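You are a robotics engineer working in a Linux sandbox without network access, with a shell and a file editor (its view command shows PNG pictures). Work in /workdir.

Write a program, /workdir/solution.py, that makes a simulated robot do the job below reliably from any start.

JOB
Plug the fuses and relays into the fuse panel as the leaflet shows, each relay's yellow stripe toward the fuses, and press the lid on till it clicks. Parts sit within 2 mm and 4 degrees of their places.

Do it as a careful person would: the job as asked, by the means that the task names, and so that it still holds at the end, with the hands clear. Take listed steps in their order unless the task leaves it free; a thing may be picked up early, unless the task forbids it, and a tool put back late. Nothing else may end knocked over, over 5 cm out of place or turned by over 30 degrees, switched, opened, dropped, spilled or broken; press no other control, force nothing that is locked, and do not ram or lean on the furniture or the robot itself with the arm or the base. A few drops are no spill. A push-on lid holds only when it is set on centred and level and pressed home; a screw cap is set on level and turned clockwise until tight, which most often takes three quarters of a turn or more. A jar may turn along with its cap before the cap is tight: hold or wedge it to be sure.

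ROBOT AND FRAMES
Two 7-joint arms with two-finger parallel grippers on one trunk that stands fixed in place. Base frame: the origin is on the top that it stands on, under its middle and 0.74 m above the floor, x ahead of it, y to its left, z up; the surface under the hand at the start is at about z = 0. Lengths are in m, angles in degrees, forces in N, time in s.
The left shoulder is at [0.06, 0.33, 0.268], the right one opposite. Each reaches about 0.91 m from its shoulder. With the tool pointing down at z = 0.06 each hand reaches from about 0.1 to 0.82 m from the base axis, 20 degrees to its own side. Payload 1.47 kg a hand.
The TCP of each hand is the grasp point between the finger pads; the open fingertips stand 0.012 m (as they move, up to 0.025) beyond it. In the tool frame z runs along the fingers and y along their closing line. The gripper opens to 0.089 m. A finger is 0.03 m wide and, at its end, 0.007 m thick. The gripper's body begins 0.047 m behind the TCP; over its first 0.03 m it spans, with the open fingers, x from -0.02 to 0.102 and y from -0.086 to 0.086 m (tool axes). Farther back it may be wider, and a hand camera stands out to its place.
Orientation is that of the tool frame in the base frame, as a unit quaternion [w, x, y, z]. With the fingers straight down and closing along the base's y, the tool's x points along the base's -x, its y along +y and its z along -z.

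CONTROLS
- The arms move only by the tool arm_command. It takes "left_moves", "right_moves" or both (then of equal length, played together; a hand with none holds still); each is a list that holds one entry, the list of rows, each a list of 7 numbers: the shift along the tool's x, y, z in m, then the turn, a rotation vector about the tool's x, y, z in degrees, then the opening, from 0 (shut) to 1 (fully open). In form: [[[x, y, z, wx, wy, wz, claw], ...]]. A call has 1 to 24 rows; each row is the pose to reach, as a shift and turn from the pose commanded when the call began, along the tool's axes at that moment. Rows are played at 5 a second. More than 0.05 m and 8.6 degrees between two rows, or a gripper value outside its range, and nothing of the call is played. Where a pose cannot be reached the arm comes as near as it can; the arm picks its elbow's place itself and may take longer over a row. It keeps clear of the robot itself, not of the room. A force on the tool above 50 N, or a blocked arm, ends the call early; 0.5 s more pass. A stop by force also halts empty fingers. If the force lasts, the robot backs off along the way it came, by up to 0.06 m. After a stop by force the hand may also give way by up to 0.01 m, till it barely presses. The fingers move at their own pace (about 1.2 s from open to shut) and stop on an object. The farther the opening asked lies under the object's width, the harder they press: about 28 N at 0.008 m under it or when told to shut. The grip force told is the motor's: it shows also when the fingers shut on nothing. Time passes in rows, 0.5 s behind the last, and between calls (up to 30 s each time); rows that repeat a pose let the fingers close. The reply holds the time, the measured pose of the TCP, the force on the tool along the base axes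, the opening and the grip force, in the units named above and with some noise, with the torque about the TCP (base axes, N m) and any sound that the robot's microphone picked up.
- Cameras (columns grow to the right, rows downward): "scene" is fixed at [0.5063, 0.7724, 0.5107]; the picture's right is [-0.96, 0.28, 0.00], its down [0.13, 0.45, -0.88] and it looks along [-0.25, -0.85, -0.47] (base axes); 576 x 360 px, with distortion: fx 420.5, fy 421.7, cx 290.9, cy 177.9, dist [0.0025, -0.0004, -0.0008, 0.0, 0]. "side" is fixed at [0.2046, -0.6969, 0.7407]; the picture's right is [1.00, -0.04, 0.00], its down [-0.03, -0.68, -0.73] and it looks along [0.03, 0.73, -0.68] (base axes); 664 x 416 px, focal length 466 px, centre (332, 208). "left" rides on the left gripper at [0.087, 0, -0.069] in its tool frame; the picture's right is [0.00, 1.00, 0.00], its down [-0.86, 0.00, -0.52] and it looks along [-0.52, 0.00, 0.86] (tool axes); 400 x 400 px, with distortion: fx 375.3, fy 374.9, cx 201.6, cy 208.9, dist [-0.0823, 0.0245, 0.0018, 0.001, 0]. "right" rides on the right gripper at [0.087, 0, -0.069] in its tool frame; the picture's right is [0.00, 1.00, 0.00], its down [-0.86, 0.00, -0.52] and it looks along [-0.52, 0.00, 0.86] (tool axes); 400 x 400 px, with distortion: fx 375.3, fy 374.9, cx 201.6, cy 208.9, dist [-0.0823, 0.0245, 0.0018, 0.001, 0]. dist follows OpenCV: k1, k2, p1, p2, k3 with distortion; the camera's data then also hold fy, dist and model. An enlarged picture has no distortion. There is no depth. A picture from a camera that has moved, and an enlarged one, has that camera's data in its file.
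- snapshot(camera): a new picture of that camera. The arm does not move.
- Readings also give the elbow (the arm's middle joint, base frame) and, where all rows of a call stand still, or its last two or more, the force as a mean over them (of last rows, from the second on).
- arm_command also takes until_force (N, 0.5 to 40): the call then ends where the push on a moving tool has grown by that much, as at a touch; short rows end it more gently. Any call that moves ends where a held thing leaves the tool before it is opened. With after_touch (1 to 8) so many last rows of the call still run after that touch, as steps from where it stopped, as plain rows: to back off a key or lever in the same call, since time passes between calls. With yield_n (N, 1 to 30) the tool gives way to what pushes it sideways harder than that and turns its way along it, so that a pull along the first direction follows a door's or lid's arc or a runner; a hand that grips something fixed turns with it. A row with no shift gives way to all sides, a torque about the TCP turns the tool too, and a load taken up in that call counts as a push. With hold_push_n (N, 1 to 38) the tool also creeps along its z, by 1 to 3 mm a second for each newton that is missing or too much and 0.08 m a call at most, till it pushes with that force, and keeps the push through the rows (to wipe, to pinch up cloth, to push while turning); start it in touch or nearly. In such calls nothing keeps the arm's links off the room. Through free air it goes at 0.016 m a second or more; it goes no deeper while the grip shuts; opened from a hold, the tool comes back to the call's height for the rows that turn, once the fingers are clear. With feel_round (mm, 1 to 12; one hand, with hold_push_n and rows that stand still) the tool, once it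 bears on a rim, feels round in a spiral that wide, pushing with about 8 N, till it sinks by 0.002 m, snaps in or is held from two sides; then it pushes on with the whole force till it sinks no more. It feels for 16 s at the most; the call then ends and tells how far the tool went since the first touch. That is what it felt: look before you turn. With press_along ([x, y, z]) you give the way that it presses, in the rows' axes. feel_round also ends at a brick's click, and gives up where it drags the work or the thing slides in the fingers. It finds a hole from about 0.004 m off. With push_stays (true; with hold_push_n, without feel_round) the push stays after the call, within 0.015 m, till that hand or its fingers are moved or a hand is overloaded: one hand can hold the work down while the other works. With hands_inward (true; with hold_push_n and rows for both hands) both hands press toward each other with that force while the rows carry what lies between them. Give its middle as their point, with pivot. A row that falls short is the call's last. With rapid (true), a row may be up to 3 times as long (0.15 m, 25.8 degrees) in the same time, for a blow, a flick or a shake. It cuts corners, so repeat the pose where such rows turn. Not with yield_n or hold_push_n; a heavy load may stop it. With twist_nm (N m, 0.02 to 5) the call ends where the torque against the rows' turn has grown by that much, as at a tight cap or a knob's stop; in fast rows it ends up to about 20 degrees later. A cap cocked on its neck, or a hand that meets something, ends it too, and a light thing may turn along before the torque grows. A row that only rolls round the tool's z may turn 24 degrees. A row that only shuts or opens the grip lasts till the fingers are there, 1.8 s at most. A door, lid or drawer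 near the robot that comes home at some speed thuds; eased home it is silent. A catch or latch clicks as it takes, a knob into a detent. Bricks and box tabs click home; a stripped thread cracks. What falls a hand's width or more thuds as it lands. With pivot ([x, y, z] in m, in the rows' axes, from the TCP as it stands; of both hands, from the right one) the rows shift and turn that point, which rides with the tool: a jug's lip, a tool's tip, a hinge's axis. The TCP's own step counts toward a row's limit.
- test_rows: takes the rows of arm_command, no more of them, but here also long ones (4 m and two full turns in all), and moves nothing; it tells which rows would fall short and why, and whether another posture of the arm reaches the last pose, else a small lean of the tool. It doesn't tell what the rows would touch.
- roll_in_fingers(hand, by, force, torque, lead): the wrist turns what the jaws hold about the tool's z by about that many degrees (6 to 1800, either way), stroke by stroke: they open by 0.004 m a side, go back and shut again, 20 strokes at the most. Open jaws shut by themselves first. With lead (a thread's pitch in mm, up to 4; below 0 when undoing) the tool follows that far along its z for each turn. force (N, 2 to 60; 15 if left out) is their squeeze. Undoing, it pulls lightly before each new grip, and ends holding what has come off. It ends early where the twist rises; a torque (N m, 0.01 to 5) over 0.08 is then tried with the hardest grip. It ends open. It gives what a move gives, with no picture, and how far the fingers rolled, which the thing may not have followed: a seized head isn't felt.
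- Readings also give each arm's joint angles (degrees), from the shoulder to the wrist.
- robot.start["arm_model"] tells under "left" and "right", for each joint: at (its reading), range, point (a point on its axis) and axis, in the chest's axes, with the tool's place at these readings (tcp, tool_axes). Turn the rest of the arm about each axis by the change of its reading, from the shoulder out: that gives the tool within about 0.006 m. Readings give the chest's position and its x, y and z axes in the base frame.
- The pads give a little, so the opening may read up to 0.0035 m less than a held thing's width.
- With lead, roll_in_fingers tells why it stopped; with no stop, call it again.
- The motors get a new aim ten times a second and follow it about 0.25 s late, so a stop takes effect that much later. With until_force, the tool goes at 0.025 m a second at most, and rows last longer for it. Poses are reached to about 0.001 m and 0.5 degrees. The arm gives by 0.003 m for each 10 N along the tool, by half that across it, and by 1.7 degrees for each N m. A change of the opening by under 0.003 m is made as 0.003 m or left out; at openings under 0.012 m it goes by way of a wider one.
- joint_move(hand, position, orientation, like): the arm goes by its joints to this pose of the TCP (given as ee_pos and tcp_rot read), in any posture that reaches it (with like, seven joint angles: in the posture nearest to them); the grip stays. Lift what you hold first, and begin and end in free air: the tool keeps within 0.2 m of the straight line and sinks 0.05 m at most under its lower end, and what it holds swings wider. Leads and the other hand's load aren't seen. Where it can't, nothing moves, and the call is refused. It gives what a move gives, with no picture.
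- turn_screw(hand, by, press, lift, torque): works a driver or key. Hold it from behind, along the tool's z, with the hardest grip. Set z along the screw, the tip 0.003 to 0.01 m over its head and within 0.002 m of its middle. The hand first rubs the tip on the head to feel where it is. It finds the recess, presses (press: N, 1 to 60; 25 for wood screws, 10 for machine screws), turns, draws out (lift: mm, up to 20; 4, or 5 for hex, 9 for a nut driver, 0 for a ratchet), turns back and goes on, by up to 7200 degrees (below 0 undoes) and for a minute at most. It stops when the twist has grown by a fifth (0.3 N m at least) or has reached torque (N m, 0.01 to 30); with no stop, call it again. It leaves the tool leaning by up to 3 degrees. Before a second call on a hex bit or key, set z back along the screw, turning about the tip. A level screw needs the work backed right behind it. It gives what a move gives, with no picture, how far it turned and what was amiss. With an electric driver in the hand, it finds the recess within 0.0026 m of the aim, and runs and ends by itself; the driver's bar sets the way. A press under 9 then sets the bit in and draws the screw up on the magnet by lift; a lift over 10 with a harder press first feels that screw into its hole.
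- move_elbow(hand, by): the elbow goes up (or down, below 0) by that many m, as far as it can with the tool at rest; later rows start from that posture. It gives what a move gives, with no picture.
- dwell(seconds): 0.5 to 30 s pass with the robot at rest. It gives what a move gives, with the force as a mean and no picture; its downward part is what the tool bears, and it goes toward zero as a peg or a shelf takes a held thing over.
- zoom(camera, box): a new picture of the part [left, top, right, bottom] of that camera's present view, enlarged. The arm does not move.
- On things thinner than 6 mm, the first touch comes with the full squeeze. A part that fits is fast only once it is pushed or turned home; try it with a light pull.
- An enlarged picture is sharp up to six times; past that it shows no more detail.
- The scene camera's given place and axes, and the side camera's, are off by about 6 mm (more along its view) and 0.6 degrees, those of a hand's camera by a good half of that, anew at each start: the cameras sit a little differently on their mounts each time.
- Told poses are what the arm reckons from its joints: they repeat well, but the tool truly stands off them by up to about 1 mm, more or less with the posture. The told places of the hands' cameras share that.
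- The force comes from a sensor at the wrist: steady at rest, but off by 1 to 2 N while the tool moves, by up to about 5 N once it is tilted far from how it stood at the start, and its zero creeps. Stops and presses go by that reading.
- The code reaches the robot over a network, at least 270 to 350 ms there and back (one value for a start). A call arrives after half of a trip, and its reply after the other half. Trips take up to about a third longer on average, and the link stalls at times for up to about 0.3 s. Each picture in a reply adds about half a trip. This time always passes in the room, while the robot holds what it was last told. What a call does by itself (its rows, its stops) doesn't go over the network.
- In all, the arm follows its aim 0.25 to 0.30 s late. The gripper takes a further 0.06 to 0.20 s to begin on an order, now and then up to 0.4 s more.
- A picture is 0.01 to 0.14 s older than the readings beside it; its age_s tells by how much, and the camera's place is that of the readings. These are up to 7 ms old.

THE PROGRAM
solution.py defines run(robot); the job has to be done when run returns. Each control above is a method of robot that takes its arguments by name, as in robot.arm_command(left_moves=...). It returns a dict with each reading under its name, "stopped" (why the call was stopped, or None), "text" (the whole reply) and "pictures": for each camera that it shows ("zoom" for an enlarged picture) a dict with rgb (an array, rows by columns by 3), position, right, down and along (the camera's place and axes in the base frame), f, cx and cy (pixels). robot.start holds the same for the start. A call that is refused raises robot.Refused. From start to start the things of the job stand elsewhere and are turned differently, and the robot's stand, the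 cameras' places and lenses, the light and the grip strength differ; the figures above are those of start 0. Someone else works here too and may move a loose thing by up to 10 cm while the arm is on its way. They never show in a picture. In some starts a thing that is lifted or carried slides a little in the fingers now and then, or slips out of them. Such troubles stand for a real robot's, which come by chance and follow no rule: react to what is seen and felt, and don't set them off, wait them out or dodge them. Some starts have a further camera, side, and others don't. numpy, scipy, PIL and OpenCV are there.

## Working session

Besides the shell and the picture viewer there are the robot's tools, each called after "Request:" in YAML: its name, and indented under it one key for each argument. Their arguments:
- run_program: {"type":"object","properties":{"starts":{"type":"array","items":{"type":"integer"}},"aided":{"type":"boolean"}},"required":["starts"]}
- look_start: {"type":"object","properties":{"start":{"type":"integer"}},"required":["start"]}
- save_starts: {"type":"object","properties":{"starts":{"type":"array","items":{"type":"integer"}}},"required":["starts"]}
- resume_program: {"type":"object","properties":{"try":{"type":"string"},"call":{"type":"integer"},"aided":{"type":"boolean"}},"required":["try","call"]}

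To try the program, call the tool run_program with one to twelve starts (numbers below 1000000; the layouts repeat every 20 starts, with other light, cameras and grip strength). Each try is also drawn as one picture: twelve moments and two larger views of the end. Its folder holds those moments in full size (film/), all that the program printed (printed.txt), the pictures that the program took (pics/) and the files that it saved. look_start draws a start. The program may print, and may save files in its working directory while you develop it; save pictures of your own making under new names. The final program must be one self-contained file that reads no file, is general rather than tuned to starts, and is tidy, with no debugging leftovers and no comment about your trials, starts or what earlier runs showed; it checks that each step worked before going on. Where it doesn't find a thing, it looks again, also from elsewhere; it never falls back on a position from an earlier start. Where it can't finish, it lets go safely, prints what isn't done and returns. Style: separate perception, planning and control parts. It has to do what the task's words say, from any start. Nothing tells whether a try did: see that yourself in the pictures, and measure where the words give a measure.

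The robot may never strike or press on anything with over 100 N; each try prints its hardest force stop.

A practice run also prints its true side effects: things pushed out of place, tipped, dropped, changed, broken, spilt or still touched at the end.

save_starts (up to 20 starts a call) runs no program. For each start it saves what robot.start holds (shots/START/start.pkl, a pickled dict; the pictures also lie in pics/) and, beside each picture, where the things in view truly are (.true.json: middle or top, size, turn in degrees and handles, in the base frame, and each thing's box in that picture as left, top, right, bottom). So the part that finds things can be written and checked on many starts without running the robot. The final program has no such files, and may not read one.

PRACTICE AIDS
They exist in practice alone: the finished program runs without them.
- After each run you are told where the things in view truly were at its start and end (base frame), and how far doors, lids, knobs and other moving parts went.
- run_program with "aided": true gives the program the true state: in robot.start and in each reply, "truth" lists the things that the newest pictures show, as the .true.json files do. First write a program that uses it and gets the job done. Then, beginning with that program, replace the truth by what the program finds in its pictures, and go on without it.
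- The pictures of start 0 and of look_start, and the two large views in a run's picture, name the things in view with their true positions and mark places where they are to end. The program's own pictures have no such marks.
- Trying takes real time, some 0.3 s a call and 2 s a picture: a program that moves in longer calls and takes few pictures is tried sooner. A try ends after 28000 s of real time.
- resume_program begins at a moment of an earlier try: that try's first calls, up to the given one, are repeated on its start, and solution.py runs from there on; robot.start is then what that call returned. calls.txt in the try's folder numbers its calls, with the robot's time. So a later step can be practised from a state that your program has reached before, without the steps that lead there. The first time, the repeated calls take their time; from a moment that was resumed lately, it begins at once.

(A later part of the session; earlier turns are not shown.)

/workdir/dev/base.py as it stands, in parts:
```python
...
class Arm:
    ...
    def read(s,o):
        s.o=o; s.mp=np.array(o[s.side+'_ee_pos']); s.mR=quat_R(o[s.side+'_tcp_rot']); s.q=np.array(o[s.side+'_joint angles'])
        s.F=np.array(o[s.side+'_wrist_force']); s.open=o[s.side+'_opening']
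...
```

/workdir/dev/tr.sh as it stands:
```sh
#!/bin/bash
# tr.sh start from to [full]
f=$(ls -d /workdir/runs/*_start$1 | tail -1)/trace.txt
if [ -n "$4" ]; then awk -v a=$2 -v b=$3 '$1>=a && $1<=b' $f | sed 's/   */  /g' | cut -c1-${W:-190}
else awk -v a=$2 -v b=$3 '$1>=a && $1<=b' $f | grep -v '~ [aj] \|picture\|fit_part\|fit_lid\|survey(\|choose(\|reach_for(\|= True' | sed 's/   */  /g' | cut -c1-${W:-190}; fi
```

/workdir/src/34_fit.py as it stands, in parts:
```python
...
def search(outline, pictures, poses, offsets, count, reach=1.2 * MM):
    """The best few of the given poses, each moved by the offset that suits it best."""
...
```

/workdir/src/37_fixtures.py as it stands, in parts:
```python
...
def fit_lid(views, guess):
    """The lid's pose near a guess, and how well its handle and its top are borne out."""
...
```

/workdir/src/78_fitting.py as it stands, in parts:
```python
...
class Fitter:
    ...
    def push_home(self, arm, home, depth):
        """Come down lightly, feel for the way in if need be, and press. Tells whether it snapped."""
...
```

View /workdir/runs/020_start3/film.png

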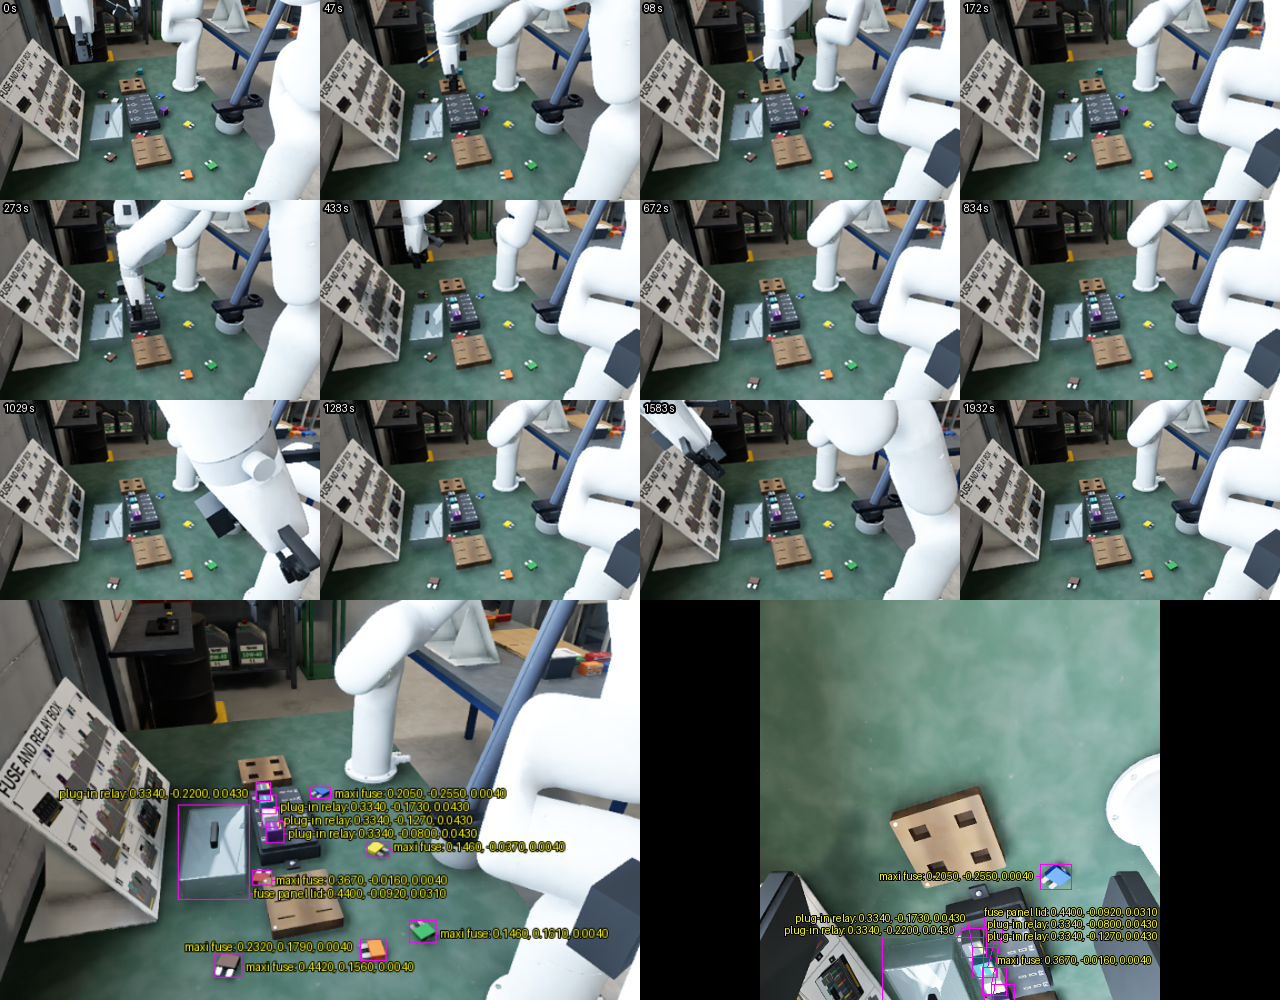

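```bash
cd /workdir && ls -d runs/*_start3 runs/*_start23 runs/*_start43; grep -n "make_room\|push(\|pick(fuse@\[33" runs/01[67]_start43/trace.txt | head; grep "inspect(fuse@\[335" -A14 runs/020_start3/trace.txt | head -18 | cut -c1-200; ls -la runs/*/log.pkl | awk '{print $5,$9}' | tail -30
```

```text
runs/004_start3
runs/010_start23
runs/015_start43
runs/016_start43
runs/020_start3
462: 280  608.4     pick(fuse@[337, -12, 5], [])
464: 280  608.4     make_room(fuse@[337, -12, 5])
465: 280  608.4       pick(fuse@[337, -12, 5], [])
467: 280  608.4       push(fuse@[337, -12, 5])
470: 280  608.4       pick(fuse@[337, -12, 5], [])
472: 280  608.4     !! make_room: a fuse is out of reach
524: 304  677.2     pick(fuse@[337, -13, 6], [])
526: 304  677.2     make_room(fuse@[337, -13, 6])
527: 304  677.2       pick(fuse@[337, -13, 6], [])
529: 304  677.2       push(fuse@[337, -13, 6])
 238  498.4       inspect(fuse@[335, -11, 1])
 239  499.6         ~ a left [335.1, -220.9, 178.4] F[0.3, 0.5, -0.7] o34.0  
 240  504.3         ~ j left [239.9, 539.7, 319.8] F[0.3, 0.1, -0.9] o34.0  
 241  508.7         ~ j right [249.1, -11.4, 203.1] F[0.5, 0.3, 0.0] o88.3  
 242  508.7         picture 61 right zoom
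 243  514.7         ~ j right [379.0, -84.8, 202.7] F[0.7, 0.4, 0.3] o88.3  
 244  514.7         picture 62 right zoom
 244  514.7         fit_part([v61,v62], [0.335, -0.011, 0.0], [33]) = [0.8697,fuse,P[331.5, -22.1, 5.5][81.5, -21.9, -24.3]]
 244  514.7       = True
 244  514.7       choose_part(F1) = [fuse@[337, -13, 4],fuse@[441, 59, 4],11.31]
 244  514.7     = fuse@[337, -13, 4]
 244  514.7     pick(fuse@[337, -13, 4], [])
 244  514.7       reach_for(fuse@[337, -13, 4], [])
 244  514.7     make_room(fuse@[337, -13, 4])
 244  514.7       pick(fuse@[337, -13, 4], [])
25000761 runs/011_start35/log.pkl
25962221 runs/011_start39/log.pkl
18398817 runs/012_start10/log.pkl
28264703 runs/012_start17/log.pkl
28167247 runs/012_start6/log.pkl
31353174 runs/015_start40/log.pkl
24412003 runs/015_start41/log.pkl
37823017 runs/015_start44/log.pkl
24696312 runs/015_start45/log.pkl
20778737 runs/015_start48/log.pkl
27141679 runs/016_start17/log.pkl
22573187 runs/016_start42/log.pkl
29127978 runs/016_start43/log.pkl
20157621 runs/016_start45/log.pkl
23836245 runs/016_start47/log.pkl
20743432 runs/016_start49/log.pkl
34505882 runs/016_start52/log.pkl
25648847 runs/016_start55/log.pkl
31143475 runs/017_start51/log.pkl
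25597703 runs/017_start53/log.pkl
33667570 runs/017_start54/log.pkl
33603751 runs/017_start56/log.pkl
24905277 runs/017_start58/log.pkl
29866048 runs/017_start59/log.pkl
33010902 runs/017_start60/log.pkl
19536093 runs/017_start61/log.pkl
34505149 runs/017_start64/log.pkl
19484816 runs/017_start66/log.pkl
23971951 runs/017_start68/log.pkl
20856156 runs/017_start70/log.pkl
```

```bash
cd /workdir && grep "persist(F1" runs/016_start43/trace.txt; W=170 dev/tr.sh 43 275 420 | grep -v "choose_part\|STATE\|recover\|= fuse\|fetch" | head -50; cat runs/016_start43/printed.txt; cat tmp/t43.py
```

```text
 273  591.4 persist(F1)
 280  608.4  pick(fuse@[337, -12, 5], [])
 280  608.4  make_room(fuse@[337, -12, 5])
 280  608.4  pick(fuse@[337, -12, 5], [])
 280  608.4  push(fuse@[337, -12, 5])
 280  608.4  = False
 280  608.4  pick(fuse@[337, -12, 5], [])
 280  608.4  !! make_room: a fuse is out of reach
 299  659.1  inspect(fuse@[335, -11, 0])
 304  677.2  pick(fuse@[337, -13, 6], [])
 304  677.2  make_room(fuse@[337, -13, 6])
 304  677.2  pick(fuse@[337, -13, 6], [])
 304  677.2  push(fuse@[337, -13, 6])
 304  677.2  = False
 304  677.2  pick(fuse@[337, -13, 6], [G(c8.3 w35 o41),G(c8.3 w35 o41)])
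 307  688.6  confirm(right, fuse@[337, -13, 6])
 308  688.6  come_down(right, P[336.0, -12.8, 30.2][125.0, 97.7, -32.3])
 310  694.0  = [right,G(c8.3 w35 o41)]
 312  697.9  = right
 312  697.9  lay_down(right)
 317  708.7  inspect(fuse@[190, 26, 4])
 324  726.1  pick(fuse@[193, 25, 4], [G(c0.3 w29 o42)])
 328  739.3  confirm(left, fuse@[193, 25, 4])
 329  739.3  come_down(left, P[207.2, 19.3, 26.0][177.3, -31.3, 0.1])
 331  744.5  = [left,G(c0.3 w29 o42)]
 333  748.3  = left
 333  748.3  hand_over(left)
 338  755.8  fit_held([v95,v96], fuse, P[300.0, 0.2, 179.9][100.6, 100.9, -41.7], P[-5.9, 0.0, 21.8][-69.4, 69.4, -69.2]) = [0.8771,P[-5.0, -0.2, 20.1][-69.4, 69.4, -69.2
 344  766.7  = right
 344  766.7  = right
 344  766.7  plug(right, F1)
 348  774.9  line_up(right, P[286.5, -72.4, 37.0][180.0, -0.0, 0.0])
 350  774.9  fit_held([v97,v98], fuse, P[287.0, -72.3, 117.8][180.0, -0.4, 0.0], P[0.1, -0.0, 36.1][0.0, 0.1, 0.0]) = [0.852,P[1.4, 0.7, 39.5][0.0, 0.0, 0.0]]
 353  777.6  fit_held([v99,v100], fuse, P[285.1, -71.9, 121.8][180.0, -0.4, 0.0], P[1.4, 0.7, 39.5][0.0, 0.0, 0.0]) = [0.8565,P[1.4, 0.6, 40.0][0.0, -0.1, -0.0]]
 353  777.6  push_home(right, P[285.0, -71.9, 77.0][180.0, -0.0, 0.1], 0.0127)
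 359  790.0 persist(F2)
 360  791.2  pick(fuse@[150, -42, 4], [])
 360  791.2  make_room(fuse@[150, -42, 4])
 360  791.2  pick(fuse@[150, -42, 4], [17])
 365  801.1  confirm(right, fuse@[150, -42, 4])
 366  801.1  come_down(right, P[150.0, -41.5, 26.1][160.1, -82.2, 0.0])
 368  806.3  = [right,G(c0.6 w29 o41)]
 370  810.4  = right
 370  810.4  lay_down(right)
 375  821.3  inspect(fuse@[165, -50, 4])
 382  838.0  pick(fuse@[166, -50, 5], [G(c0.3 w29 o42)])
 385  850.1  confirm(right, fuse@[166, -50, 5])
 386  850.1  come_down(right, P[151.8, -57.1, 26.0][37.6, -176.0, 0.0])
 388  855.3  = [right,G(c0.3 w29 o42)]
 390  859.2  = right
 390  859.2  hand_over(right)
R1: the relay has slid too far for handing over
F1: a fuse is out of reach
F2: the fuse has slid too far for handing over
left [] calls 675 pics 153 t 1436.6 cpu 133
exec(open('/workdir/dev/load.py').read())
from collections import Counter
class R:
    class Refused(Exception): pass
def job_of(run):
    st=int(run.split('start')[1]); rb=R(); rb.start=pickle.load(open(f'/workdir/shots/{st%20}/start.pkl','rb')); job=Job(rb); sc=job.scene
    D=pickle.load(open(f'/workdir/runs/{run}/log.pkl','rb')); sc.panel,sc.trays,sc.leaflet=D['panel'],D['trays'],D['leaflet']
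    t=[t for t in truth(st) if 'lid' in t['name']][0]
    sc.lid=upright((*t['centre'][:2],0),t['yaw']+90)
    for n in ('R1','R2','R3','R4'): sc.seated[n]=Part(RELAY,sc.socket(n))
    return job
def options(job,q):
    sc=job.scene; ok=lambda g:any(a.reaches(g.tcp_for(q.pose)) and a.reaches(shift(g.shove)@g.tcp_for(q.pose)) for a in job.cell.arms)
    if any(map(ok,giving_grasps(sc,q))): return 'give'
    g=next(filter(ok,shifting_grasps(sc,q)),None)
    if g is not None and g.cost<FAIR_GRASP: return 'shift'
    h=next(filter(ok,shoves(sc,q)),None)
    if h is not None: return 'shove%d'%round(length(h.shove)*1000)
    return 'NONE' if g is None else 'poor'
if __name__=='__main__':
    rng=np.random.default_rng(int(sys.argv[1])); C=Counter(); bad=[]
    runs=sorted(os.path.basename(d) for d in glob.glob('/workdir/runs/017_*'))
    for run in runs:
        job=job_of(run); sc=job.scene; n=0
        while n<int(sys.argv[2]):
            kind=(FUSE,RELAY)[rng.random()<0.4]; rest=kind.rests[0 if rng.random()<0.8 else rng.integers(3)][0]
            q=Part(kind,kind.resting(rest,np.array([rng.uniform(0.03,0.56),rng.uniform(-0.45,0.45),0]),rng.uniform(0,360)))
            c=clearance(sc.fixtures(),apply(q.pose,kind.surface))
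            if not 0<c<0.02: continue
            n+=1; sc.loose=[q]; o=options(job,q); C[o]+=1
            if o=='NONE': bad.append((run,kind.name,q.pose)); print(run[-2:],kind.name,np.round(q.middle,3),'rel panel',np.round(q.middle-sc.panel[:3,3],3)[:2],'rel lid',np.round(q.middle-sc.lid[:3,3],3)[:2],np.round(q.pose[:3,2],1),flush=True)
    print(C); pickle.dump(bad,open(f'/workdir/tmp/bad{sys.argv[1]}.pkl','wb'))
```

```bash
cd /workdir && grep -n "FORCED DROP" runs/020_start15/trace.txt; awk '/FORCED DROP/{f=1} f' runs/020_start15/trace.txt | grep -v "~ j .*F\[\|picture\|~ a" | sed 's/   */ /g' | cut -c1-220 | head -50
```

```text
1123: 644 1343.2     FORCED DROP
 644 1343.2 FORCED DROP
 661 1374.7 !! close_lid: the lid slipped out of the left hand
 661 1374.7 recover()
 661 1374.7 STATE
 661 1374.7 close_lid()
 661 1374.7 survey()
 663 1380.4 fit_lid([v128], P[539.5, -106.1, 0.0][0.0, 0.0, 59.4]) = [P[541.0, -111.9, -0.0][-0.0, -0.0, 62.3],0.1175]
 663 1380.4 fit_lid([v128], P[538.5, 303.5, 0.0][0.0, 0.0, -59.3]) = [P[539.0, 309.4, -0.0][-0.0, 0.0, -55.7],0.1048]
 663 1380.4 fit_lid([v128], P[437.9, -63.3, 0.0][0.0, 0.0, 6.6]) = [P[447.4, -53.9, -0.0][-0.0, -0.0, 5.6],0.2841]
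 665 1383.7 fit_lid([v129], P[278.6, 303.5, 0.0][0.0, 0.0, -60.8]) = [P[286.5, 294.9, -0.0][0.0, 0.0, -66.1],0.02588]
 665 1383.7 fit_lid([v129], P[279.0, -106.8, 0.0][0.0, 0.0, 59.9]) = [P[287.8, -98.9, 0.0][0.0, 0.0, 63.6],0.05512]
 665 1383.7 fit_lid([v129], P[369.5, -3.2, 0.0][0.0, 0.0, 6.4]) = [P[378.5, -15.9, 0.0][-0.0, -0.0, 5.7],0.3556]
 671 1398.4 fit_leaning_lid([v130,v131], [0.18, 0.1, 0.46], P[378.5, -15.9, 0.0][-0.0, -0.0, 5.7]) = [P[339.0, -17.8, 79.3][-10.8, 5.4, 6.0],0.2847]
 676 1411.1 fit_leaning_lid([v132,v133], [0.18, 0.1, 0.46], P[287.8, -98.9, 0.0][0.0, 0.0, 63.6]) = [P[261.9, -31.5, 79.6][32.4, -27.1, 76.9],0.1482]
 678 1415.8 fit_lid([v134], P[637.6, -130.8, 0.0][0.0, 0.0, 0.1]) = [P[639.6, -127.8, 0.0][0.0, 0.0, 1.1],0]
 678 1415.8 fit_lid([v134], P[640.1, -255.5, 0.0][0.0, 0.0, 1.3]) = [P[641.1, -256.5, 0.0][0.0, 0.0, -0.7],0]
 678 1415.8 fit_lid([v134], P[365.0, 27.6, 0.0][0.0, 0.0, 17.6]) = [P[374.6, 35.0, -0.0][-0.0, 0.0, 10.8],0.2002]
 683 1429.4 fit_leaning_lid([v135,v136], [0.44, -0.1, 0.459], P[374.6, 35.0, -0.0][-0.0, 0.0, 10.8]) = [P[372.7, 31.2, 22.9][11.8, 6.9, 9.1],0.1939]
 689 1448.0 fit_lid([v138], P[540.5, 152.6, 0.0][0.0, 0.0, 59.9]) = [P[542.5, 146.2, -0.0][-0.0, -0.0, 56.8],0.1876]
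 689 1448.0 fit_lid([v138], P[641.4, 223.6, 0.0][0.0, 0.0, 1.3]) = [P[637.1, 220.6, 0.0][0.0, 0.0, 1.3],0.03197]
 689 1448.0 fit_lid([v138], P[538.4, 562.6, 0.0][0.0, 0.0, -59.9]) = [P[542.5, 569.9, 0.0][-0.0, 0.0, -57.4],0.1758]
 695 1462.2 fit_lid([v140], P[278.7, 623.1, 0.0][0.0, 0.0, -59.5]) = [P[281.4, 630.2, 0.0][-0.0, 0.0, -55.9],0.2006]
 695 1462.2 fit_lid([v140], P[280.3, 212.5, 0.0][0.0, 0.0, 60.0]) = [P[281.6, 206.8, -0.0][-0.0, 0.0, 55.7],0.166]
 698 1468.9 fit_lid([v141], P[115.8, -316.5, 0.0][0.0, 0.0, 25.6]) = [P[115.7, -310.8, 0.0][-0.0, -0.0, 25.7],0.04965]
 702 1476.3 fit_lid([v142], P[359.8, -106.8, 0.0][0.0, 0.0, -55.3]) = [P[368.1, -105.0, 0.0][0.0, 0.0, -55.7],0.2104]
 702 1476.3 fit_lid([v142], P[446.3, -58.4, 0.0][0.0, 0.0, 5.2]) = [P[442.4, -63.9, 0.0][0.0, 0.0, 2.6],0.09743]
 707 1487.3 fit_leaning_lid([v143,v144], [0.617, 0.103, 0.382], P[368.1, -105.0, 0.0][0.0, 0.0, -55.7]) = [P[354.7, -73.8, 2.9][24.8, 37.4, -72.4],0.1699]
 710 1495.2 fit_lid([v145], P[36.6, -9.6, 0.0][0.0, 0.0, 7.2]) = [P[30.2, -7.1, -0.0][-0.0, -0.0, 3.9],0.111]
 710 1495.2 fit_lid([v145], P[101.2, -103.3, 0.0][0.0, 0.0, -55.8]) = [P[95.0, -102.7, -0.0][-0.0, 0.0, -51.0],0.05534]
 710 1495.2 fit_lid([v145], P[99.7, 305.0, 0.0][0.0, 0.0, 55.5]) = [P[93.9, 304.6, 0.0][-0.0, -0.0, 66.7],0.1323]
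 710 1495.2 fit_lid([v145], P[324.5, 55.2, 0.0][0.0, 0.0, 6.1]) = [P[333.3, 53.8, -0.0][-0.0, -0.0, 4.0],0.2359]
 716 1508.8 fit_leaning_lid([v146,v147], [0.357, 0.1, 0.381], P[333.3, 53.8, -0.0][-0.0, -0.0, 4.0]) = [P[327.0, 41.5, -4.7][-7.7, 1.2, 6.6],0.2407]
 722 1524.9 fit_leaning_lid([v148,v149], [0.357, 0.1, 0.381], P[30.2, -7.1, -0.0][-0.0, -0.0, 3.9]) = [P[49.7, -12.3, 41.7][-10.5, 15.2, -0.1],0.1151]
 725 1533.9 fit_lid([v150], P[505.3, -261.4, 0.0][0.0, 0.0, 0.6]) = [P[507.1, -264.4, 0.0][0.0, -0.0, 0.8],0.002188]
 725 1533.9 fit_lid([v150], P[299.4, -201.1, 0.0][0.0, 0.0, -1.0]) = [P[301.8, -194.8, 0.0][0.0, 0.0, 7.0],0.1242]
 725 1533.9 fit_lid([v150], P[465.1, -64.7, 0.0][0.0, 0.0, 4.4]) = [P[463.7, -57.7, -0.0][-0.0, -0.0, 5.3],0.2767]
 725 1533.9 fit_lid([v150], P[500.2, -38.0, 0.0][0.0, 0.0, 0.9]) = [P[501.8, -30.0, -0.0][0.0, 0.0, 5.7],0.5035]
 725 1533.9 fit_lid([v150], P[610.3, -252.9, 0.0][0.0, 0.0, -79.1]) = [P[616.3, -250.9, 0.0][0.0, 0.0, -85.1],0]
 725 1533.9 fit_lid([v150], P[510.9, -82.1, 0.0][0.0, 0.0, 0.0]) = [P[519.0, -76.7, -0.0][0.0, 0.0, -0.1],0.4476]
 725 1533.9 fit_lid([v150], P[507.5, 57.4, 0.0][0.0, 0.0, -0.4]) = [P[517.6, 65.5, -0.0][-0.0, 0.0, 1.5],0.9218]
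 726 1533.9 fit_lid([v151], P[517.6, 65.5, -0.0][-0.0, 0.0, 1.5]) = [P[518.4, 58.6, 0.1][-0.0, 0.1, 1.2],0.5814]
 726 1533.9 take_lid()
 726 1533.9 !! take_lid: the lid is out of reach
 726 1533.9 !! close_lid: the lid is out of reach
 726 1533.9 recover()
 726 1533.9 STATE
 726 1533.9 close_lid()
 726 1533.9 survey()
 729 1544.4 fit_lid([v152], P[539.4, -106.5, 0.0][0.0, 0.0, 59.3]) = [P[539.5, -111.6, -0.0][-0.0, -0.0, 57.3],0.08517]
 729 1544.4 fit_lid([v152], P[538.9, 303.2, 0.0][0.0, 0.0, -59.4]) = [P[539.2, 308.6, -0.0][0.0, 0.0, -56.7],0.102]
```

```bash
cd /workdir && grep "persist(F5\|!! [a-z_]*: \|stopped\|force" runs/020_start64/trace.txt | grep -v until_force | sed 's/   */ /g' | cut -c1-220 | tail -14
```

```text
 392 824.9 ~ a right [334.1, -73.0, 74.0] F[-1.0, -1.0, 0.4] o28.1 {'hold_push_n': 37, 'feel_round': 4} ['the right tool went since the first touch: [-0.0002, 0.001, -0.0125]', 'heard: snap', 'stopped in row 5 (right han
 553 1130.5 ~ a right [285.5, -34.5, 74.4] F[-0.4, -2.1, 0.8] o8.9 {'hold_push_n': 37, 'feel_round': 4} ['the right tool went since the first touch: [-0.0002, -0.0001, -0.0082]', 'heard: snap', 'stopped in row 5 (right h
 593 1197.9 persist(F5)
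 604 1217.3 ~ a left [214.7, 121.6, 180.5] F[0.2, -0.2, -0.6] o0.0 ['heard: thud', 'stopped in row 7 (left hand): the held thing left the tool; the commanded pose is now the ']
 604 1217.3 !! pick: the fuse slipped out of the left hand
 604 1217.3 !! fetch: the fuse slipped out of the left hand
 672 1358.9 !! come_down: the fingers met something on their way down
 672 1358.9 !! reach_for: the fingers met something on their way down
 672 1358.9 !! pick: the fingers met something on their way down
 672 1358.9 !! fetch: the fingers met something on their way down
 801 1788.3 ~ a right [227.0, 193.5, 179.7] F[0.2, -1.0, 0.5] o0.0 ['heard: thud', 'stopped in row 7 (right hand): the held thing left the tool; the commanded pose is now the']
 801 1788.3 !! pick: the fuse slipped out of the right hand
 801 1788.3 !! make_room: the fuse slipped out of the right hand
 801 1788.3 !! fetch: the fuse slipped out of the right hand
```

```bash
cd /workdir && grep -n "stopped in row" runs/020_start64/trace.txt | grep -v "until_force\|feel_round\|left the tool" | cut -c1-260; W=200 dev/tr.sh 64 604 880 | grep -v "choose_part\|STATE\|recover\|= fuse\|fetch\|= False\|fit_tumbled" | head -70
```

```text
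 604 1217.3  !! pick: the fuse slipped out of the left hand
 662 1335.0  inspect(fuse@[227, 193, 1])
 666 1347.3  pick(fuse@[227, 193, 5], [G(c0.3 w29 o42)])
 669 1354.3  confirm(left, fuse@[227, 193, 5])
 670 1354.3  come_down(left, P[242.9, 190.7, 26.0][179.3, -15.7, 0.1])
 672 1358.9  !! come_down: the fingers met something on their way down
 672 1358.9  !! reach_for: the fingers met something on their way down
 672 1358.9  !! pick: the fingers met something on their way down
 731 1479.5  inspect(fuse@[227, 193, 1])
 735 1491.9  inspect(fuse@[264, 7, 41])
 742 1522.6  inspect(fuse@[290, -21, 41])
 748 1568.8  inspect(fuse@[274, -52, 41])
 754 1612.0  inspect(fuse@[288, 11, 41])
 762 1662.5  inspect(fuse@[266, 36, 41])
 789 1765.4  pick(fuse@[227, 193, 5], [])
 789 1765.4  make_room(fuse@[227, 193, 5])
 789 1765.4  pick(fuse@[227, 193, 5], [12])
 791 1770.7  ~ joint_move right REFUSED it found no way there; nothing moved [0.227, 0.193, 0.18] [0.0, 0.089, 0.996, -0.0] [72.0, 17.0, 0.0, 103.0, 0.0, 60.0, -98.0]
 793 1772.7  ~ joint_move right REFUSED it found no way there; nothing moved [0.227, 0.193, 0.18] [0.0, 0.089, 0.996, -0.0] [72.0, 17.0, 0.0, 103.0, 0.0, 60.0, -98.0]
 796 1779.3  confirm(right, fuse@[227, 193, 5])
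 797 1779.3  come_down(right, P[226.9, 193.6, 25.9][179.3, -15.2, 0.0])
 799 1784.4  = [right,G(c0.6 w29 o41)]
 801 1788.3  !! pick: the fuse slipped out of the right hand
 801 1788.3  !! make_room: the fuse slipped out of the right hand
 855 1904.2  inspect(fuse@[234, 201, 3])
 861 1919.6  pick(fuse@[236, 202, 4], [])
 861 1919.6  make_room(fuse@[236, 202, 4])
 861 1919.6  pick(fuse@[236, 202, 4], [6])
 865 1931.7  confirm(right, fuse@[236, 202, 4])
 866 1931.7  come_down(right, P[231.4, 193.6, 25.7][-178.9, -19.9, -0.0])
 868 1936.9  = [right,G(c1.1 w34 o46)]
 870 1940.8  = right
 870 1940.8  lay_down(right)
 875 1951.2  inspect(fuse@[165, 0, 4])
```

```bash
cd /workdir && W=330 dev/tr.sh 64 668 676 full; grep -n "50\b.*N\|above 50\|force" runs/020_start64/calls.txt | grep -v until_force | head -5 | cut -c1-300; W=200 dev/tr.sh 64 604 662 full | grep "fit_part" | head -30
```

```text
 668 1353.0  ~ j left [242.0, 190.8, 179.7] F[-0.1, -0.3, 0.0] o42.9  
 669 1354.3  ~ a left [242.8, 190.9, 101.7] F[0.4, -0.1, -0.5] o42.9  
 669 1354.3  confirm(left, fuse@[227, 193, 5])
 670 1354.3  picture 205 left zoom
 670 1354.3  refit_part([v205], fuse, P[237.3, 191.3, 4.6][73.7, 61.8, 61.8], True) = [0.8731,P[237.3, 191.7, 4.2][73.7, 61.8, 61.8]]
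 670 1354.3  come_down(left, P[242.9, 190.7, 26.0][179.3, -15.7, 0.1])
 671 1356.0  ~ a left [242.3, 191.1, 75.6] F[-0.1, -0.7, -0.1] o42.9  
 672 1358.9  ~ a left [242.8, 191.0, 43.8] F[0.5, 0.6, 0.4] o42.9 {'until_force': 5} ['stopped in row 10 (left hand): the force on the tool changed by as much as was asked; the ']
 672 1358.9  !! come_down: the fingers met something on their way down
 672 1358.9  !! reach_for: the fingers met something on their way down
 672 1358.9  !! pick: the fingers met something on their way down
 672 1358.9  !! fetch: the fingers met something on their way down
 672 1358.9  recover()
 673 1360.2  ~ a left [242.6, 190.9, 94.1] F[0.6, -0.7, 0.2] o42.9  
 673 1360.2  STATE
 674 1361.6  ~ a left [241.4, 191.7, 144.2] F[0.4, -0.3, -0.5] o42.9  
 674 1361.6  fetch(F5)
 674 1361.6  choose(F5)
 674 1361.6  survey()
 675 1362.6  ~ a left [240.4, 192.1, 180.3] F[0.2, -0.5, -0.5] o42.9  
 676 1365.3  ~ j left [239.2, 541.1, 320.1] F[-0.2, -0.1, -0.6] o42.9  
 610 1227.8  fit_part([v165], [0.292, -0.008, 0.059], [22]) = [0.6479,relay,P[299.2, -2.5, 71.9][-126.6, -123.2, -1.1]]
 611 1227.8  fit_part([v166], [0.273, -0.052, 0.037], [22]) = [0.6723,fuse,P[276.7, -67.9, 52.8][3.3, -90.1, 0.2]]
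 612 1227.8  fit_part([v167], [0.274, -0.021, 0.037], [22]) = [0.6363,fuse,P[287.2, -5.0, 60.0][-0.5, 0.7, 177.6]]
 613 1227.8  fit_part([v168], [0.296, 0.05, 0.027], [22]) = [0.3451,fuse,P[286.8, 37.5, 49.4][-3.2, -0.1, 176.3]]
 614 1227.8  fit_part([v169], [0.275, 0.011, 0.037], [22]) = [0.641,fuse,P[287.4, -5.1, 60.3][-0.4, 0.6, 177.6]]
 619 1248.4  fit_part([v171], [0.291, -0.062, 0.059], [22]) = [0.6245,relay,P[297.8, -41.1, 72.8][178.4, 0.1, -0.9]]
 620 1248.4  fit_part([v172], [0.3, -0.052, 0.037], [22]) = [0.5809,relay,P[290.3, -41.1, 52.7][179.9, -2.0, 3.7]]
 621 1248.4  fit_part([v173], [0.228, 0.192, 0.0], [22]) = [0.9116,fuse,P[234.1, 191.9, 0.4][72.1, 59.6, 63.6]]
 622 1248.4  fit_part([v174], [0.297, 0.012, 0.037], [22]) = [0.6586,relay,P[289.2, 18.4, 49.8][125.2, -123.0, 12.4]]
 623 1248.4  fit_part([v175], [0.275, -0.05, 0.037], [22]) = [0.6026,relay,P[291.6, -40.1, 56.1][179.3, -1.4, 2.7]]
 624 1248.4  fit_part([v176], [0.362, 0.094, 0.022], [22]) = [0.7153,relay,P[361.3, 119.4, 34.0][-179.3, 0.1, 3.4]]
 625 1248.4  fit_part([v177], [0.272, 0.011, 0.037], [22]) = [0.6104,relay,P[291.9, 19.5, 56.1][-178.4, 0.1, -4.3]]
 626 1248.4  fit_part([v178], [0.273, -0.02, 0.037], [22]) = [0.5543,relay,P[290.0, -11.6, 50.3][-178.2, 0.2, 4.3]]
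 630 1270.8  fit_part([v180], [0.273, -0.069, 0.059], [22]) = [0.6925,fuse,P[290.5, -69.5, 74.3][-131.7, 3.0, -119.3]]
 631 1270.8  fit_part([v181], [0.289, 0.011, 0.037], [22]) = [0.6852,fuse,P[287.1, -4.5, 58.6][-0.6, 0.7, 0.3]]
 632 1270.8  fit_part([v182], [0.289, -0.021, 0.037], [22]) = [0.5144,relay,P[279.5, -29.3, 57.4][-0.8, -177.6, 2.0]]
 633 1270.8  fit_part([v183], [0.266, 0.008, 0.037], [22]) = [0.7158,fuse,P[287.1, -5.0, 59.5][-0.1, 0.7, 0.3]]
 634 1270.8  fit_part([v184], [0.266, -0.023, 0.037], [22]) = [0.595,fuse,P[293.5, -6.8, 54.8][-123.8, 5.3, -126.3]]
 635 1270.8  fit_part([v185], [0.265, -0.053, 0.037], [22]) = [0.5102,relay,P[271.0, -58.7, 52.9][0.6, -179.3, -5.8]]
 636 1270.8  fit_part([v186], [0.164, -0.085, 0.0], [22]) = [0.9301,fuse,P[167.7, -95.2, 2.7][88.5, 20.3, 19.7]]
 636 1270.8  refit_part([v186], fuse, P[167.7, -95.2, 2.7][88.5, 20.3, 19.7]) = [0.9327,P[167.8, -95.2, 4.4][88.4, 19.8, 19.8]]
 637 1270.8  fit_part([v187], [-0.005, -0.298, 0.0], [22]) = [0.1387,fuse,P[9.3, -287.5, 18.3][-110.6, -32.4, -111.9]]
 641 1292.1  fit_part([v189], [0.292, -0.051, 0.037], [22]) = [0.5718,relay,P[280.1, -41.3, 50.7][-127.1, -127.2, 6.8]]
 642 1292.1  fit_part([v190], [0.225, 0.192, 0.0], [22]) = [0.9332,fuse,P[237.4, 191.6, 0.9][72.3, 60.7, 62.7]]
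 643 1292.1  fit_part([v191], [0.292, -0.02, 0.037], [22]) = [0.6185,fuse,P[285.7, -35.4, 59.7][2.1, -0.8, -1.0]]
 644 1292.1  fit_part([v192], [0.337, -0.005, 0.037], [22]) = [0.7475,relay,P[332.5, -26.3, 42.4][125.4, 123.1, 0.8]]
 645 1292.1  fit_part([v193], [0.291, 0.012, 0.037], [22]) = [0.6089,fuse,P[286.2, -4.3, 59.3][0.8, 0.1, -0.1]]
 646 1292.1  fit_part([v194], [0.266, -0.017, 0.037], [22]) = [0.6195,fuse,P[286.1, -4.3, 59.3][0.8, 0.0, -0.2]]
 647 1292.1  fit_part([v195], [0.266, -0.047, 0.037], [22]) = [0.6284,fuse,P[248.9, -39.9, 55.9][-59.1, -77.6, -67.5]]
 648 1292.1  fit_part([v196], [0.266, 0.013, 0.037], [22]) = [0.6535,relay,P[270.1, 19.5, 51.2][120.5, -124.4, 8.2]]
```

```bash
cd /workdir && grep -ho "stopped in row [0-9]* ([a-z]* hand): [a-z ]\{30\}" runs/020_start*/trace.txt | sed 's/row [0-9]*//; s/(.*)//' | sort | uniq -c; grep -n "stopped" runs/020_start64/trace.txt | grep -v "changed by as much\|left the tool" | sed 's/   */ /g' | cut -c1-330; echo; grep -h "changed by as much" runs/020_start{9,21}/trace.txt | sed 's/   */ /g' | cut -c1-90 | head -12
```

```text
     71 stopped in  : the force on the tool changed 
      1 stopped in  : the force on the tool passed i
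344: 216 456.9 ~ a left [334.1, 19.6, 85.9] F[0.2, 0.0, -0.6] o28.1 {'until_force': 5} ['stopped in row 5 (left hand): the force on the tool passed its limit at 50 N (the readings']
345: 217 460.7 ~ a left [333.8, 19.6, 73.1] F[-0.3, 0.1, 0.5] o28.1 {'hold_push_n': 37, 'feel_round': 4} ['the left tool went since the first touch: [-0.0006, 0.0005, -0.012]', 'heard: snap', 'stopped in row 5 (left hand): it sank and bears again, or is held from two sides; the comm']
448: 270 571.7 ~ a left [334.4, -26.8, 72.9] F[-0.1, 0.4, -0.1] o28.1 {'hold_push_n': 37, 'feel_round': 4} ['the left tool went since the first touch: [0.0002, 0.0001, -0.0091]', 'heard: snap', 'stopped in row 5 (left hand): it sank and bears again, or is held from two sides; the comm']
668: 392 824.9 ~ a right [334.1, -73.0, 74.0] F[-1.0, -1.0, 0.4] o28.1 {'hold_push_n': 37, 'feel_round': 4} ['the right tool went since the first touch: [-0.0002, 0.001, -0.0125]', 'heard: snap', 'stopped in row 5 (right hand): it sank and bears again, or is held from two sides; the com']
949: 553 1130.5 ~ a right [285.5, -34.5, 74.4] F[-0.4, -2.1, 0.8] o8.9 {'hold_push_n': 37, 'feel_round': 4} ['the right tool went since the first touch: [-0.0002, -0.0001, -0.0082]', 'heard: snap', 'stopped in row 5 (right hand): it sank and bears again, or is held from two sides; the com']

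 134 282.7 ~ a left [333.1, 19.6, 87.4] F[0.4, 0.1, 0.4] o28.1 {'until_force': 5} ['stoppe
 271 658.8 ~ a left [334.3, -27.8, 81.2] F[0.3, -0.8, -1.1] o28.1 {'until_force': 5} ['sto
 326 767.4 ~ a right [334.5, -72.8, 83.1] F[-0.3, 0.2, -0.2] o28.1 {'until_force': 5} ['st
 351 837.9 ~ a left [172.0, -0.6, 34.3] F[0.4, 0.6, 1.0] o41.6 {'until_force': 3} ['stoppe
 387 921.0 ~ a left [333.4, -120.3, 86.5] F[0.3, 0.3, 0.8] o28.1 {'until_force': 5} ['stop
 497 1155.4 ~ a right [286.6, 27.3, 83.2] F[-0.3, 0.3, -0.9] o8.8 {'until_force': 5} ['sto
 531 1218.3 ~ a right [286.2, -3.5, 77.5] F[0.8, 1.8, -2.2] o8.8 {'until_force': 5} ['stop
 568 1283.4 ~ a right [286.5, -34.5, 82.6] F[0.0, 1.0, -0.8] o8.8 {'until_force': 5} ['sto
 602 1351.4 ~ a right [285.9, -63.8, 84.0] F[-0.3, 1.1, -0.5] o8.8 {'until_force': 5} ['st
 636 1420.3 ~ a left [285.2, -96.6, 79.1] F[1.4, -0.7, -2.4] o8.8 {'until_force': 5} ['sto
 670 1483.9 ~ a right [287.0, -127.1, 84.9] F[0.0, 1.0, -1.1] o8.8 {'until_force': 5} ['st
 771 1726.4 ~ a right [442.5, -29.7, 71.0] F[0.1, 0.8, -2.4] o12.0 {'until_force': 4} ['st
```

```bash
cd /workdir && W=200 dev/tr.sh 64 209 218 full | tail -14; sed -n 216,218p runs/020_start64/calls.txt | cut -c1-420; grep -l "passed its limit" runs/*/trace.txt
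```

```text
 209  441.3  ~ a right [299.6, -64.5, 242.6] F[-0.1, -0.3, 0.2] o88.8  
 210  443.4  ~ j right [310.6, -298.3, 235.4] F[0.0, -0.4, 0.2] o88.8  
 211  450.6  ~ j left [333.9, 19.8, 179.4] F[0.4, 0.2, -0.7] o28.1  
 212  452.6  ~ a left [333.7, 20.4, 120.7] F[0.8, 0.1, -0.4] o28.1  
 212  452.6  line_up(left, P[334.6, 19.5, 37.0][180.0, -0.1, 0.0])
 213  452.6  picture 79 left zoom
 214  452.6  picture 80 right zoom
 214  452.6  fit_held([v79,v80], relay, P[334.2, 19.9, 120.9][0.2, -180.0, -0.2], P[-0.2, -0.0, 38.2][0.3, -0.0, 180.0]) = [0.7958,P[-0.3, 0.6, 37.8][-0.2, 0.0, -180.0]]
 214  452.6  push_home(left, P[334.1, 18.8, 74.8][0.1, 179.9, 0.0], 0.012)
 215  455.2  ~ a left [333.7, 19.1, 90.7] F[0.3, 0.0, -0.5] o28.1  
 216  456.9  ~ a left [334.1, 19.6, 85.9] F[0.2, 0.0, -0.6] o28.1 {'until_force': 5} ['stopped in row 5 (left hand): the force on the tool passed its limit at 50 N (the readings']
 217  460.7  ~ a left [333.8, 19.6, 73.1] F[-0.3, 0.1, 0.5] o28.1 {'hold_push_n': 37, 'feel_round': 4} ['the left tool went since the first touch: [-0.0006, 0.0005, -0.012]', 'heard: snap', 'stopped i
 218  463.4  ~ a left [333.8, 19.6, 73.1] F[-0.8, 1.2, 2.4] o28.1 {'hold_push_n': 1} 
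 218  463.4  = True
216 456.9 s arm_command
217 460.7 s arm_command
218 463.4 s arm_command
runs/012_start10/trace.txt
runs/020_start64/trace.txt
```

```bash
cd /workdir && grep -B3 -A2 "passed its limit" runs/012_start10/trace.txt | sed 's/   */ /g' | cut -c1-200; python3 - <<'E'
import glob,re,numpy as np
H=[];n=0
for r in sorted(glob.glob('/workdir/runs/0[12][05679]_start*')):
    try: L=open(r+'/trace.txt').read().splitlines()
    except: continue
    for i,l in enumerate(L):
        if ' push_home(' in l and 'lid' not in l:
            home=eval(re.search(r'P(\[[^\]]*\])',l).group(1)); d=float(l.split(', ')[-1][:-1])*1000
            for m in L[i+1:i+5]:
                if 'until_force' in m:
                    z=eval(re.search(r'(\[[^\]]*\]) F',m).group(1))[2]; H.append((d,z-home[2]-d,'stopped' in m)); break
H=np.array(H)
for d in np.unique(H[:,0]):
    h=H[H[:,0]==d]; print(d,len(h),h[:,2].mean(),np.histogram(h[:,1],np.arange(-14,4.1,1))[0])
E
```

```text
 292 522.4 ~ a left [333.1, -74.0, 88.8] F[-0.3, 0.4, -0.4] o28.0 
 293 523.5 ~ a left [331.9, -73.6, 89.6] F[-0.3, 0.5, -0.3] o28.0 
 294 525.1 ~ a left [332.7, -74.9, 83.4] F[-0.8, -1.8, 0.3] o28.0 {'until_force': 7} ["stopped in row 4 (left hand): the force on the tool changed by as much as was asked; the commanded pose now lies 
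 295 526.4 ~ a left [332.5, -73.8, 85.4] F[-0.3, 0.3, 0.1] o28.0 ['stopped in row 2 (left hand): the force on the tool passed its limit at 50 N (the readings are from after the stop); the commanded']
 296 527.5 ~ a left [332.3, -76.3, 89.0] F[-0.3, 0.5, 0.1] o28.0 
 297 528.6 ~ a left [332.6, -76.5, 89.7] F[-0.3, 0.2, -0.1] o28.0 
8.5 25 0.6 [ 0  0  0  0  1 13  5  0  0  0  3  2  0  0  0  0  1  0]
12.0 137 0.9927007299270073 [ 0  2  0  0  0  1  0  0  0  2 15 40 42 21  9  2  3  0]
12.7 164 1.0 [ 0  0  0  0  0  0  0 10 14 20 39 25 33 22  1  0  0  0]
```

```bash
cd /workdir && for s in 54 9 21; do echo == $s; awk '/persist\(lid/{f=1} f' runs/020_start$s/trace.txt | grep "fit_leaning\|take_lid()\|put_lid_back\|!! close\|push_home\|come_down(" | sed 's/   */ /g; s/(\[v.*) =/ =/' | cut -c1-130; done; python3 - <<'E'
import glob,re,numpy as np
A=[];B=[]
for f in sorted(glob.glob('/workdir/runs/0[12][06789]_start*/trace.txt')):
    L=open(f).read().splitlines()
    for i,l in enumerate(L):
        if 'fit_lid(' in l and 'zoom' in L[i-1]:
            s=float(l.split(',')[-1][:-1]); (B if any('take_lid' in m for m in L[i-9:i]) else A).append(s)
print(len(A),np.sort(A)[:40].round(2)); print(len(B),np.sort(B)[:14].round(2))
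E
```

```text
== 54
 614 1291.5 take_lid()
 620 1301.7 come_down(right, P[439.8, -137.5, 69.5][-126.8, 127.7, 0.0])
 641 1348.1 !! close_lid: the lid slipped out of the right hand
 648 1367.2 fit_leaning_lid = [P[357.4, -141.0, 31.0][-5.4, 35.0, 17.8],0.4853]
 648 1367.2 take_lid()
 653 1378.8 come_down(right, P[396.0, -128.5, 88.9][121.0, -87.2, -28.0])
 674 1424.9 !! close_lid: the lid slipped out of the right hand
 682 1444.6 fit_leaning_lid = [P[316.5, -137.3, 34.1][-5.9, 13.7, -1.0],0.5163]
 682 1444.6 take_lid()
 686 1456.0 come_down(right, P[332.8, -130.1, 102.4][116.8, -117.9, -8.1])
 689 1463.4 put_lid_back(right)
 698 1484.6 take_lid()
 702 1496.3 come_down(right, P[441.0, -136.5, 69.4][-126.6, 127.9, 0.1])
 708 1510.4 push_home(right, P[310.5, -149.1, 98.3][-127.4, 127.0, 0.3], 0.0085)
== 9
 675 1495.2 take_lid()
 681 1504.8 come_down(right, P[442.1, -29.8, 68.7][139.1, -113.9, 0.4])
 702 1551.1 !! close_lid: the lid slipped out of the right hand
 709 1571.1 fit_leaning_lid = [P[357.8, -45.6, 31.1][-1.9, 34.8, 5.5],0.6789]
 709 1571.1 take_lid()
 714 1584.2 come_down(right, P[398.1, -40.8, 88.8][112.1, -101.2, -31.7])
 735 1631.6 !! close_lid: the lid slipped out of the right hand
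 743 1653.0 fit_leaning_lid = [P[316.9, -42.7, 33.8][-6.4, 13.5, 0.3],0.774]
 743 1653.0 take_lid()
 747 1663.9 come_down(right, P[333.2, -34.1, 101.8][117.8, -116.6, -7.3])
 750 1670.5 put_lid_back(right)
 751 1672.0 !! put_lid_back: the lid slipped out of the right hand
 751 1672.0 !! close_lid: the lid slipped out of the right hand
 761 1698.0 fit_leaning_lid = [P[317.2, -38.5, 33.9][-6.5, 13.7, 0.7],0.7214]
 761 1698.0 take_lid()
 765 1710.5 come_down(right, P[333.8, -29.7, 101.7][118.0, -116.2, -7.4])
 768 1717.2 put_lid_back(right)
 777 1738.3 take_lid()
 781 1750.6 come_down(right, P[442.0, -29.0, 68.8][138.9, -114.1, 0.2])
 787 1764.7 push_home(right, P[309.6, -49.6, 98.3][127.2, -127.0, 0.1], 0.0085)
== 21
 754 1599.4 take_lid()
 759 1608.1 come_down(right, P[413.0, -75.9, 69.9][123.0, -131.3, 0.0])
 763 1616.8 !! close_lid: the lid slipped out of the right hand
 768 1627.3 take_lid()
 771 1638.2 come_down(right, P[396.6, -75.8, 70.1][119.1, -134.7, -0.0])
 792 1684.9 !! close_lid: the lid slipped out of the right hand
 799 1705.3 fit_leaning_lid = [P[320.8, -65.4, 30.5][0.9, 34.6, -3.6],0.6532]
 799 1705.3 take_lid()
 804 1717.2 come_down(right, P[361.0, -66.3, 88.9][104.2, -111.1, -34.6])
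 807 1723.9 put_lid_back(right)
 816 1745.3 take_lid()
 819 1756.5 come_down(right, P[394.6, -75.0, 70.1][118.7, -135.0, -0.0])
 825 1770.6 push_home(right, P[260.2, -50.6, 97.8][-127.0, 127.3, 0.2], 0.0085)
197 [0.32 0.32 0.33 0.33 0.33 0.34 0.34 0.34 0.34 0.34 0.35 0.36 0.38 0.38
 0.38 0.39 0.39 0.39 0.39 0.39 0.39 0.39 0.39 0.39 0.4  0.41 0.5  0.53
 0.54 0.58 0.58 0.59 0.59 0.6  0.61 0.7  0.72 0.73 0.73 0.73]
36 [0.69 0.7  0.7  0.7  0.72 0.74 0.76 0.76 0.77 0.77 0.79 0.79 0.79 0.8 ]
```

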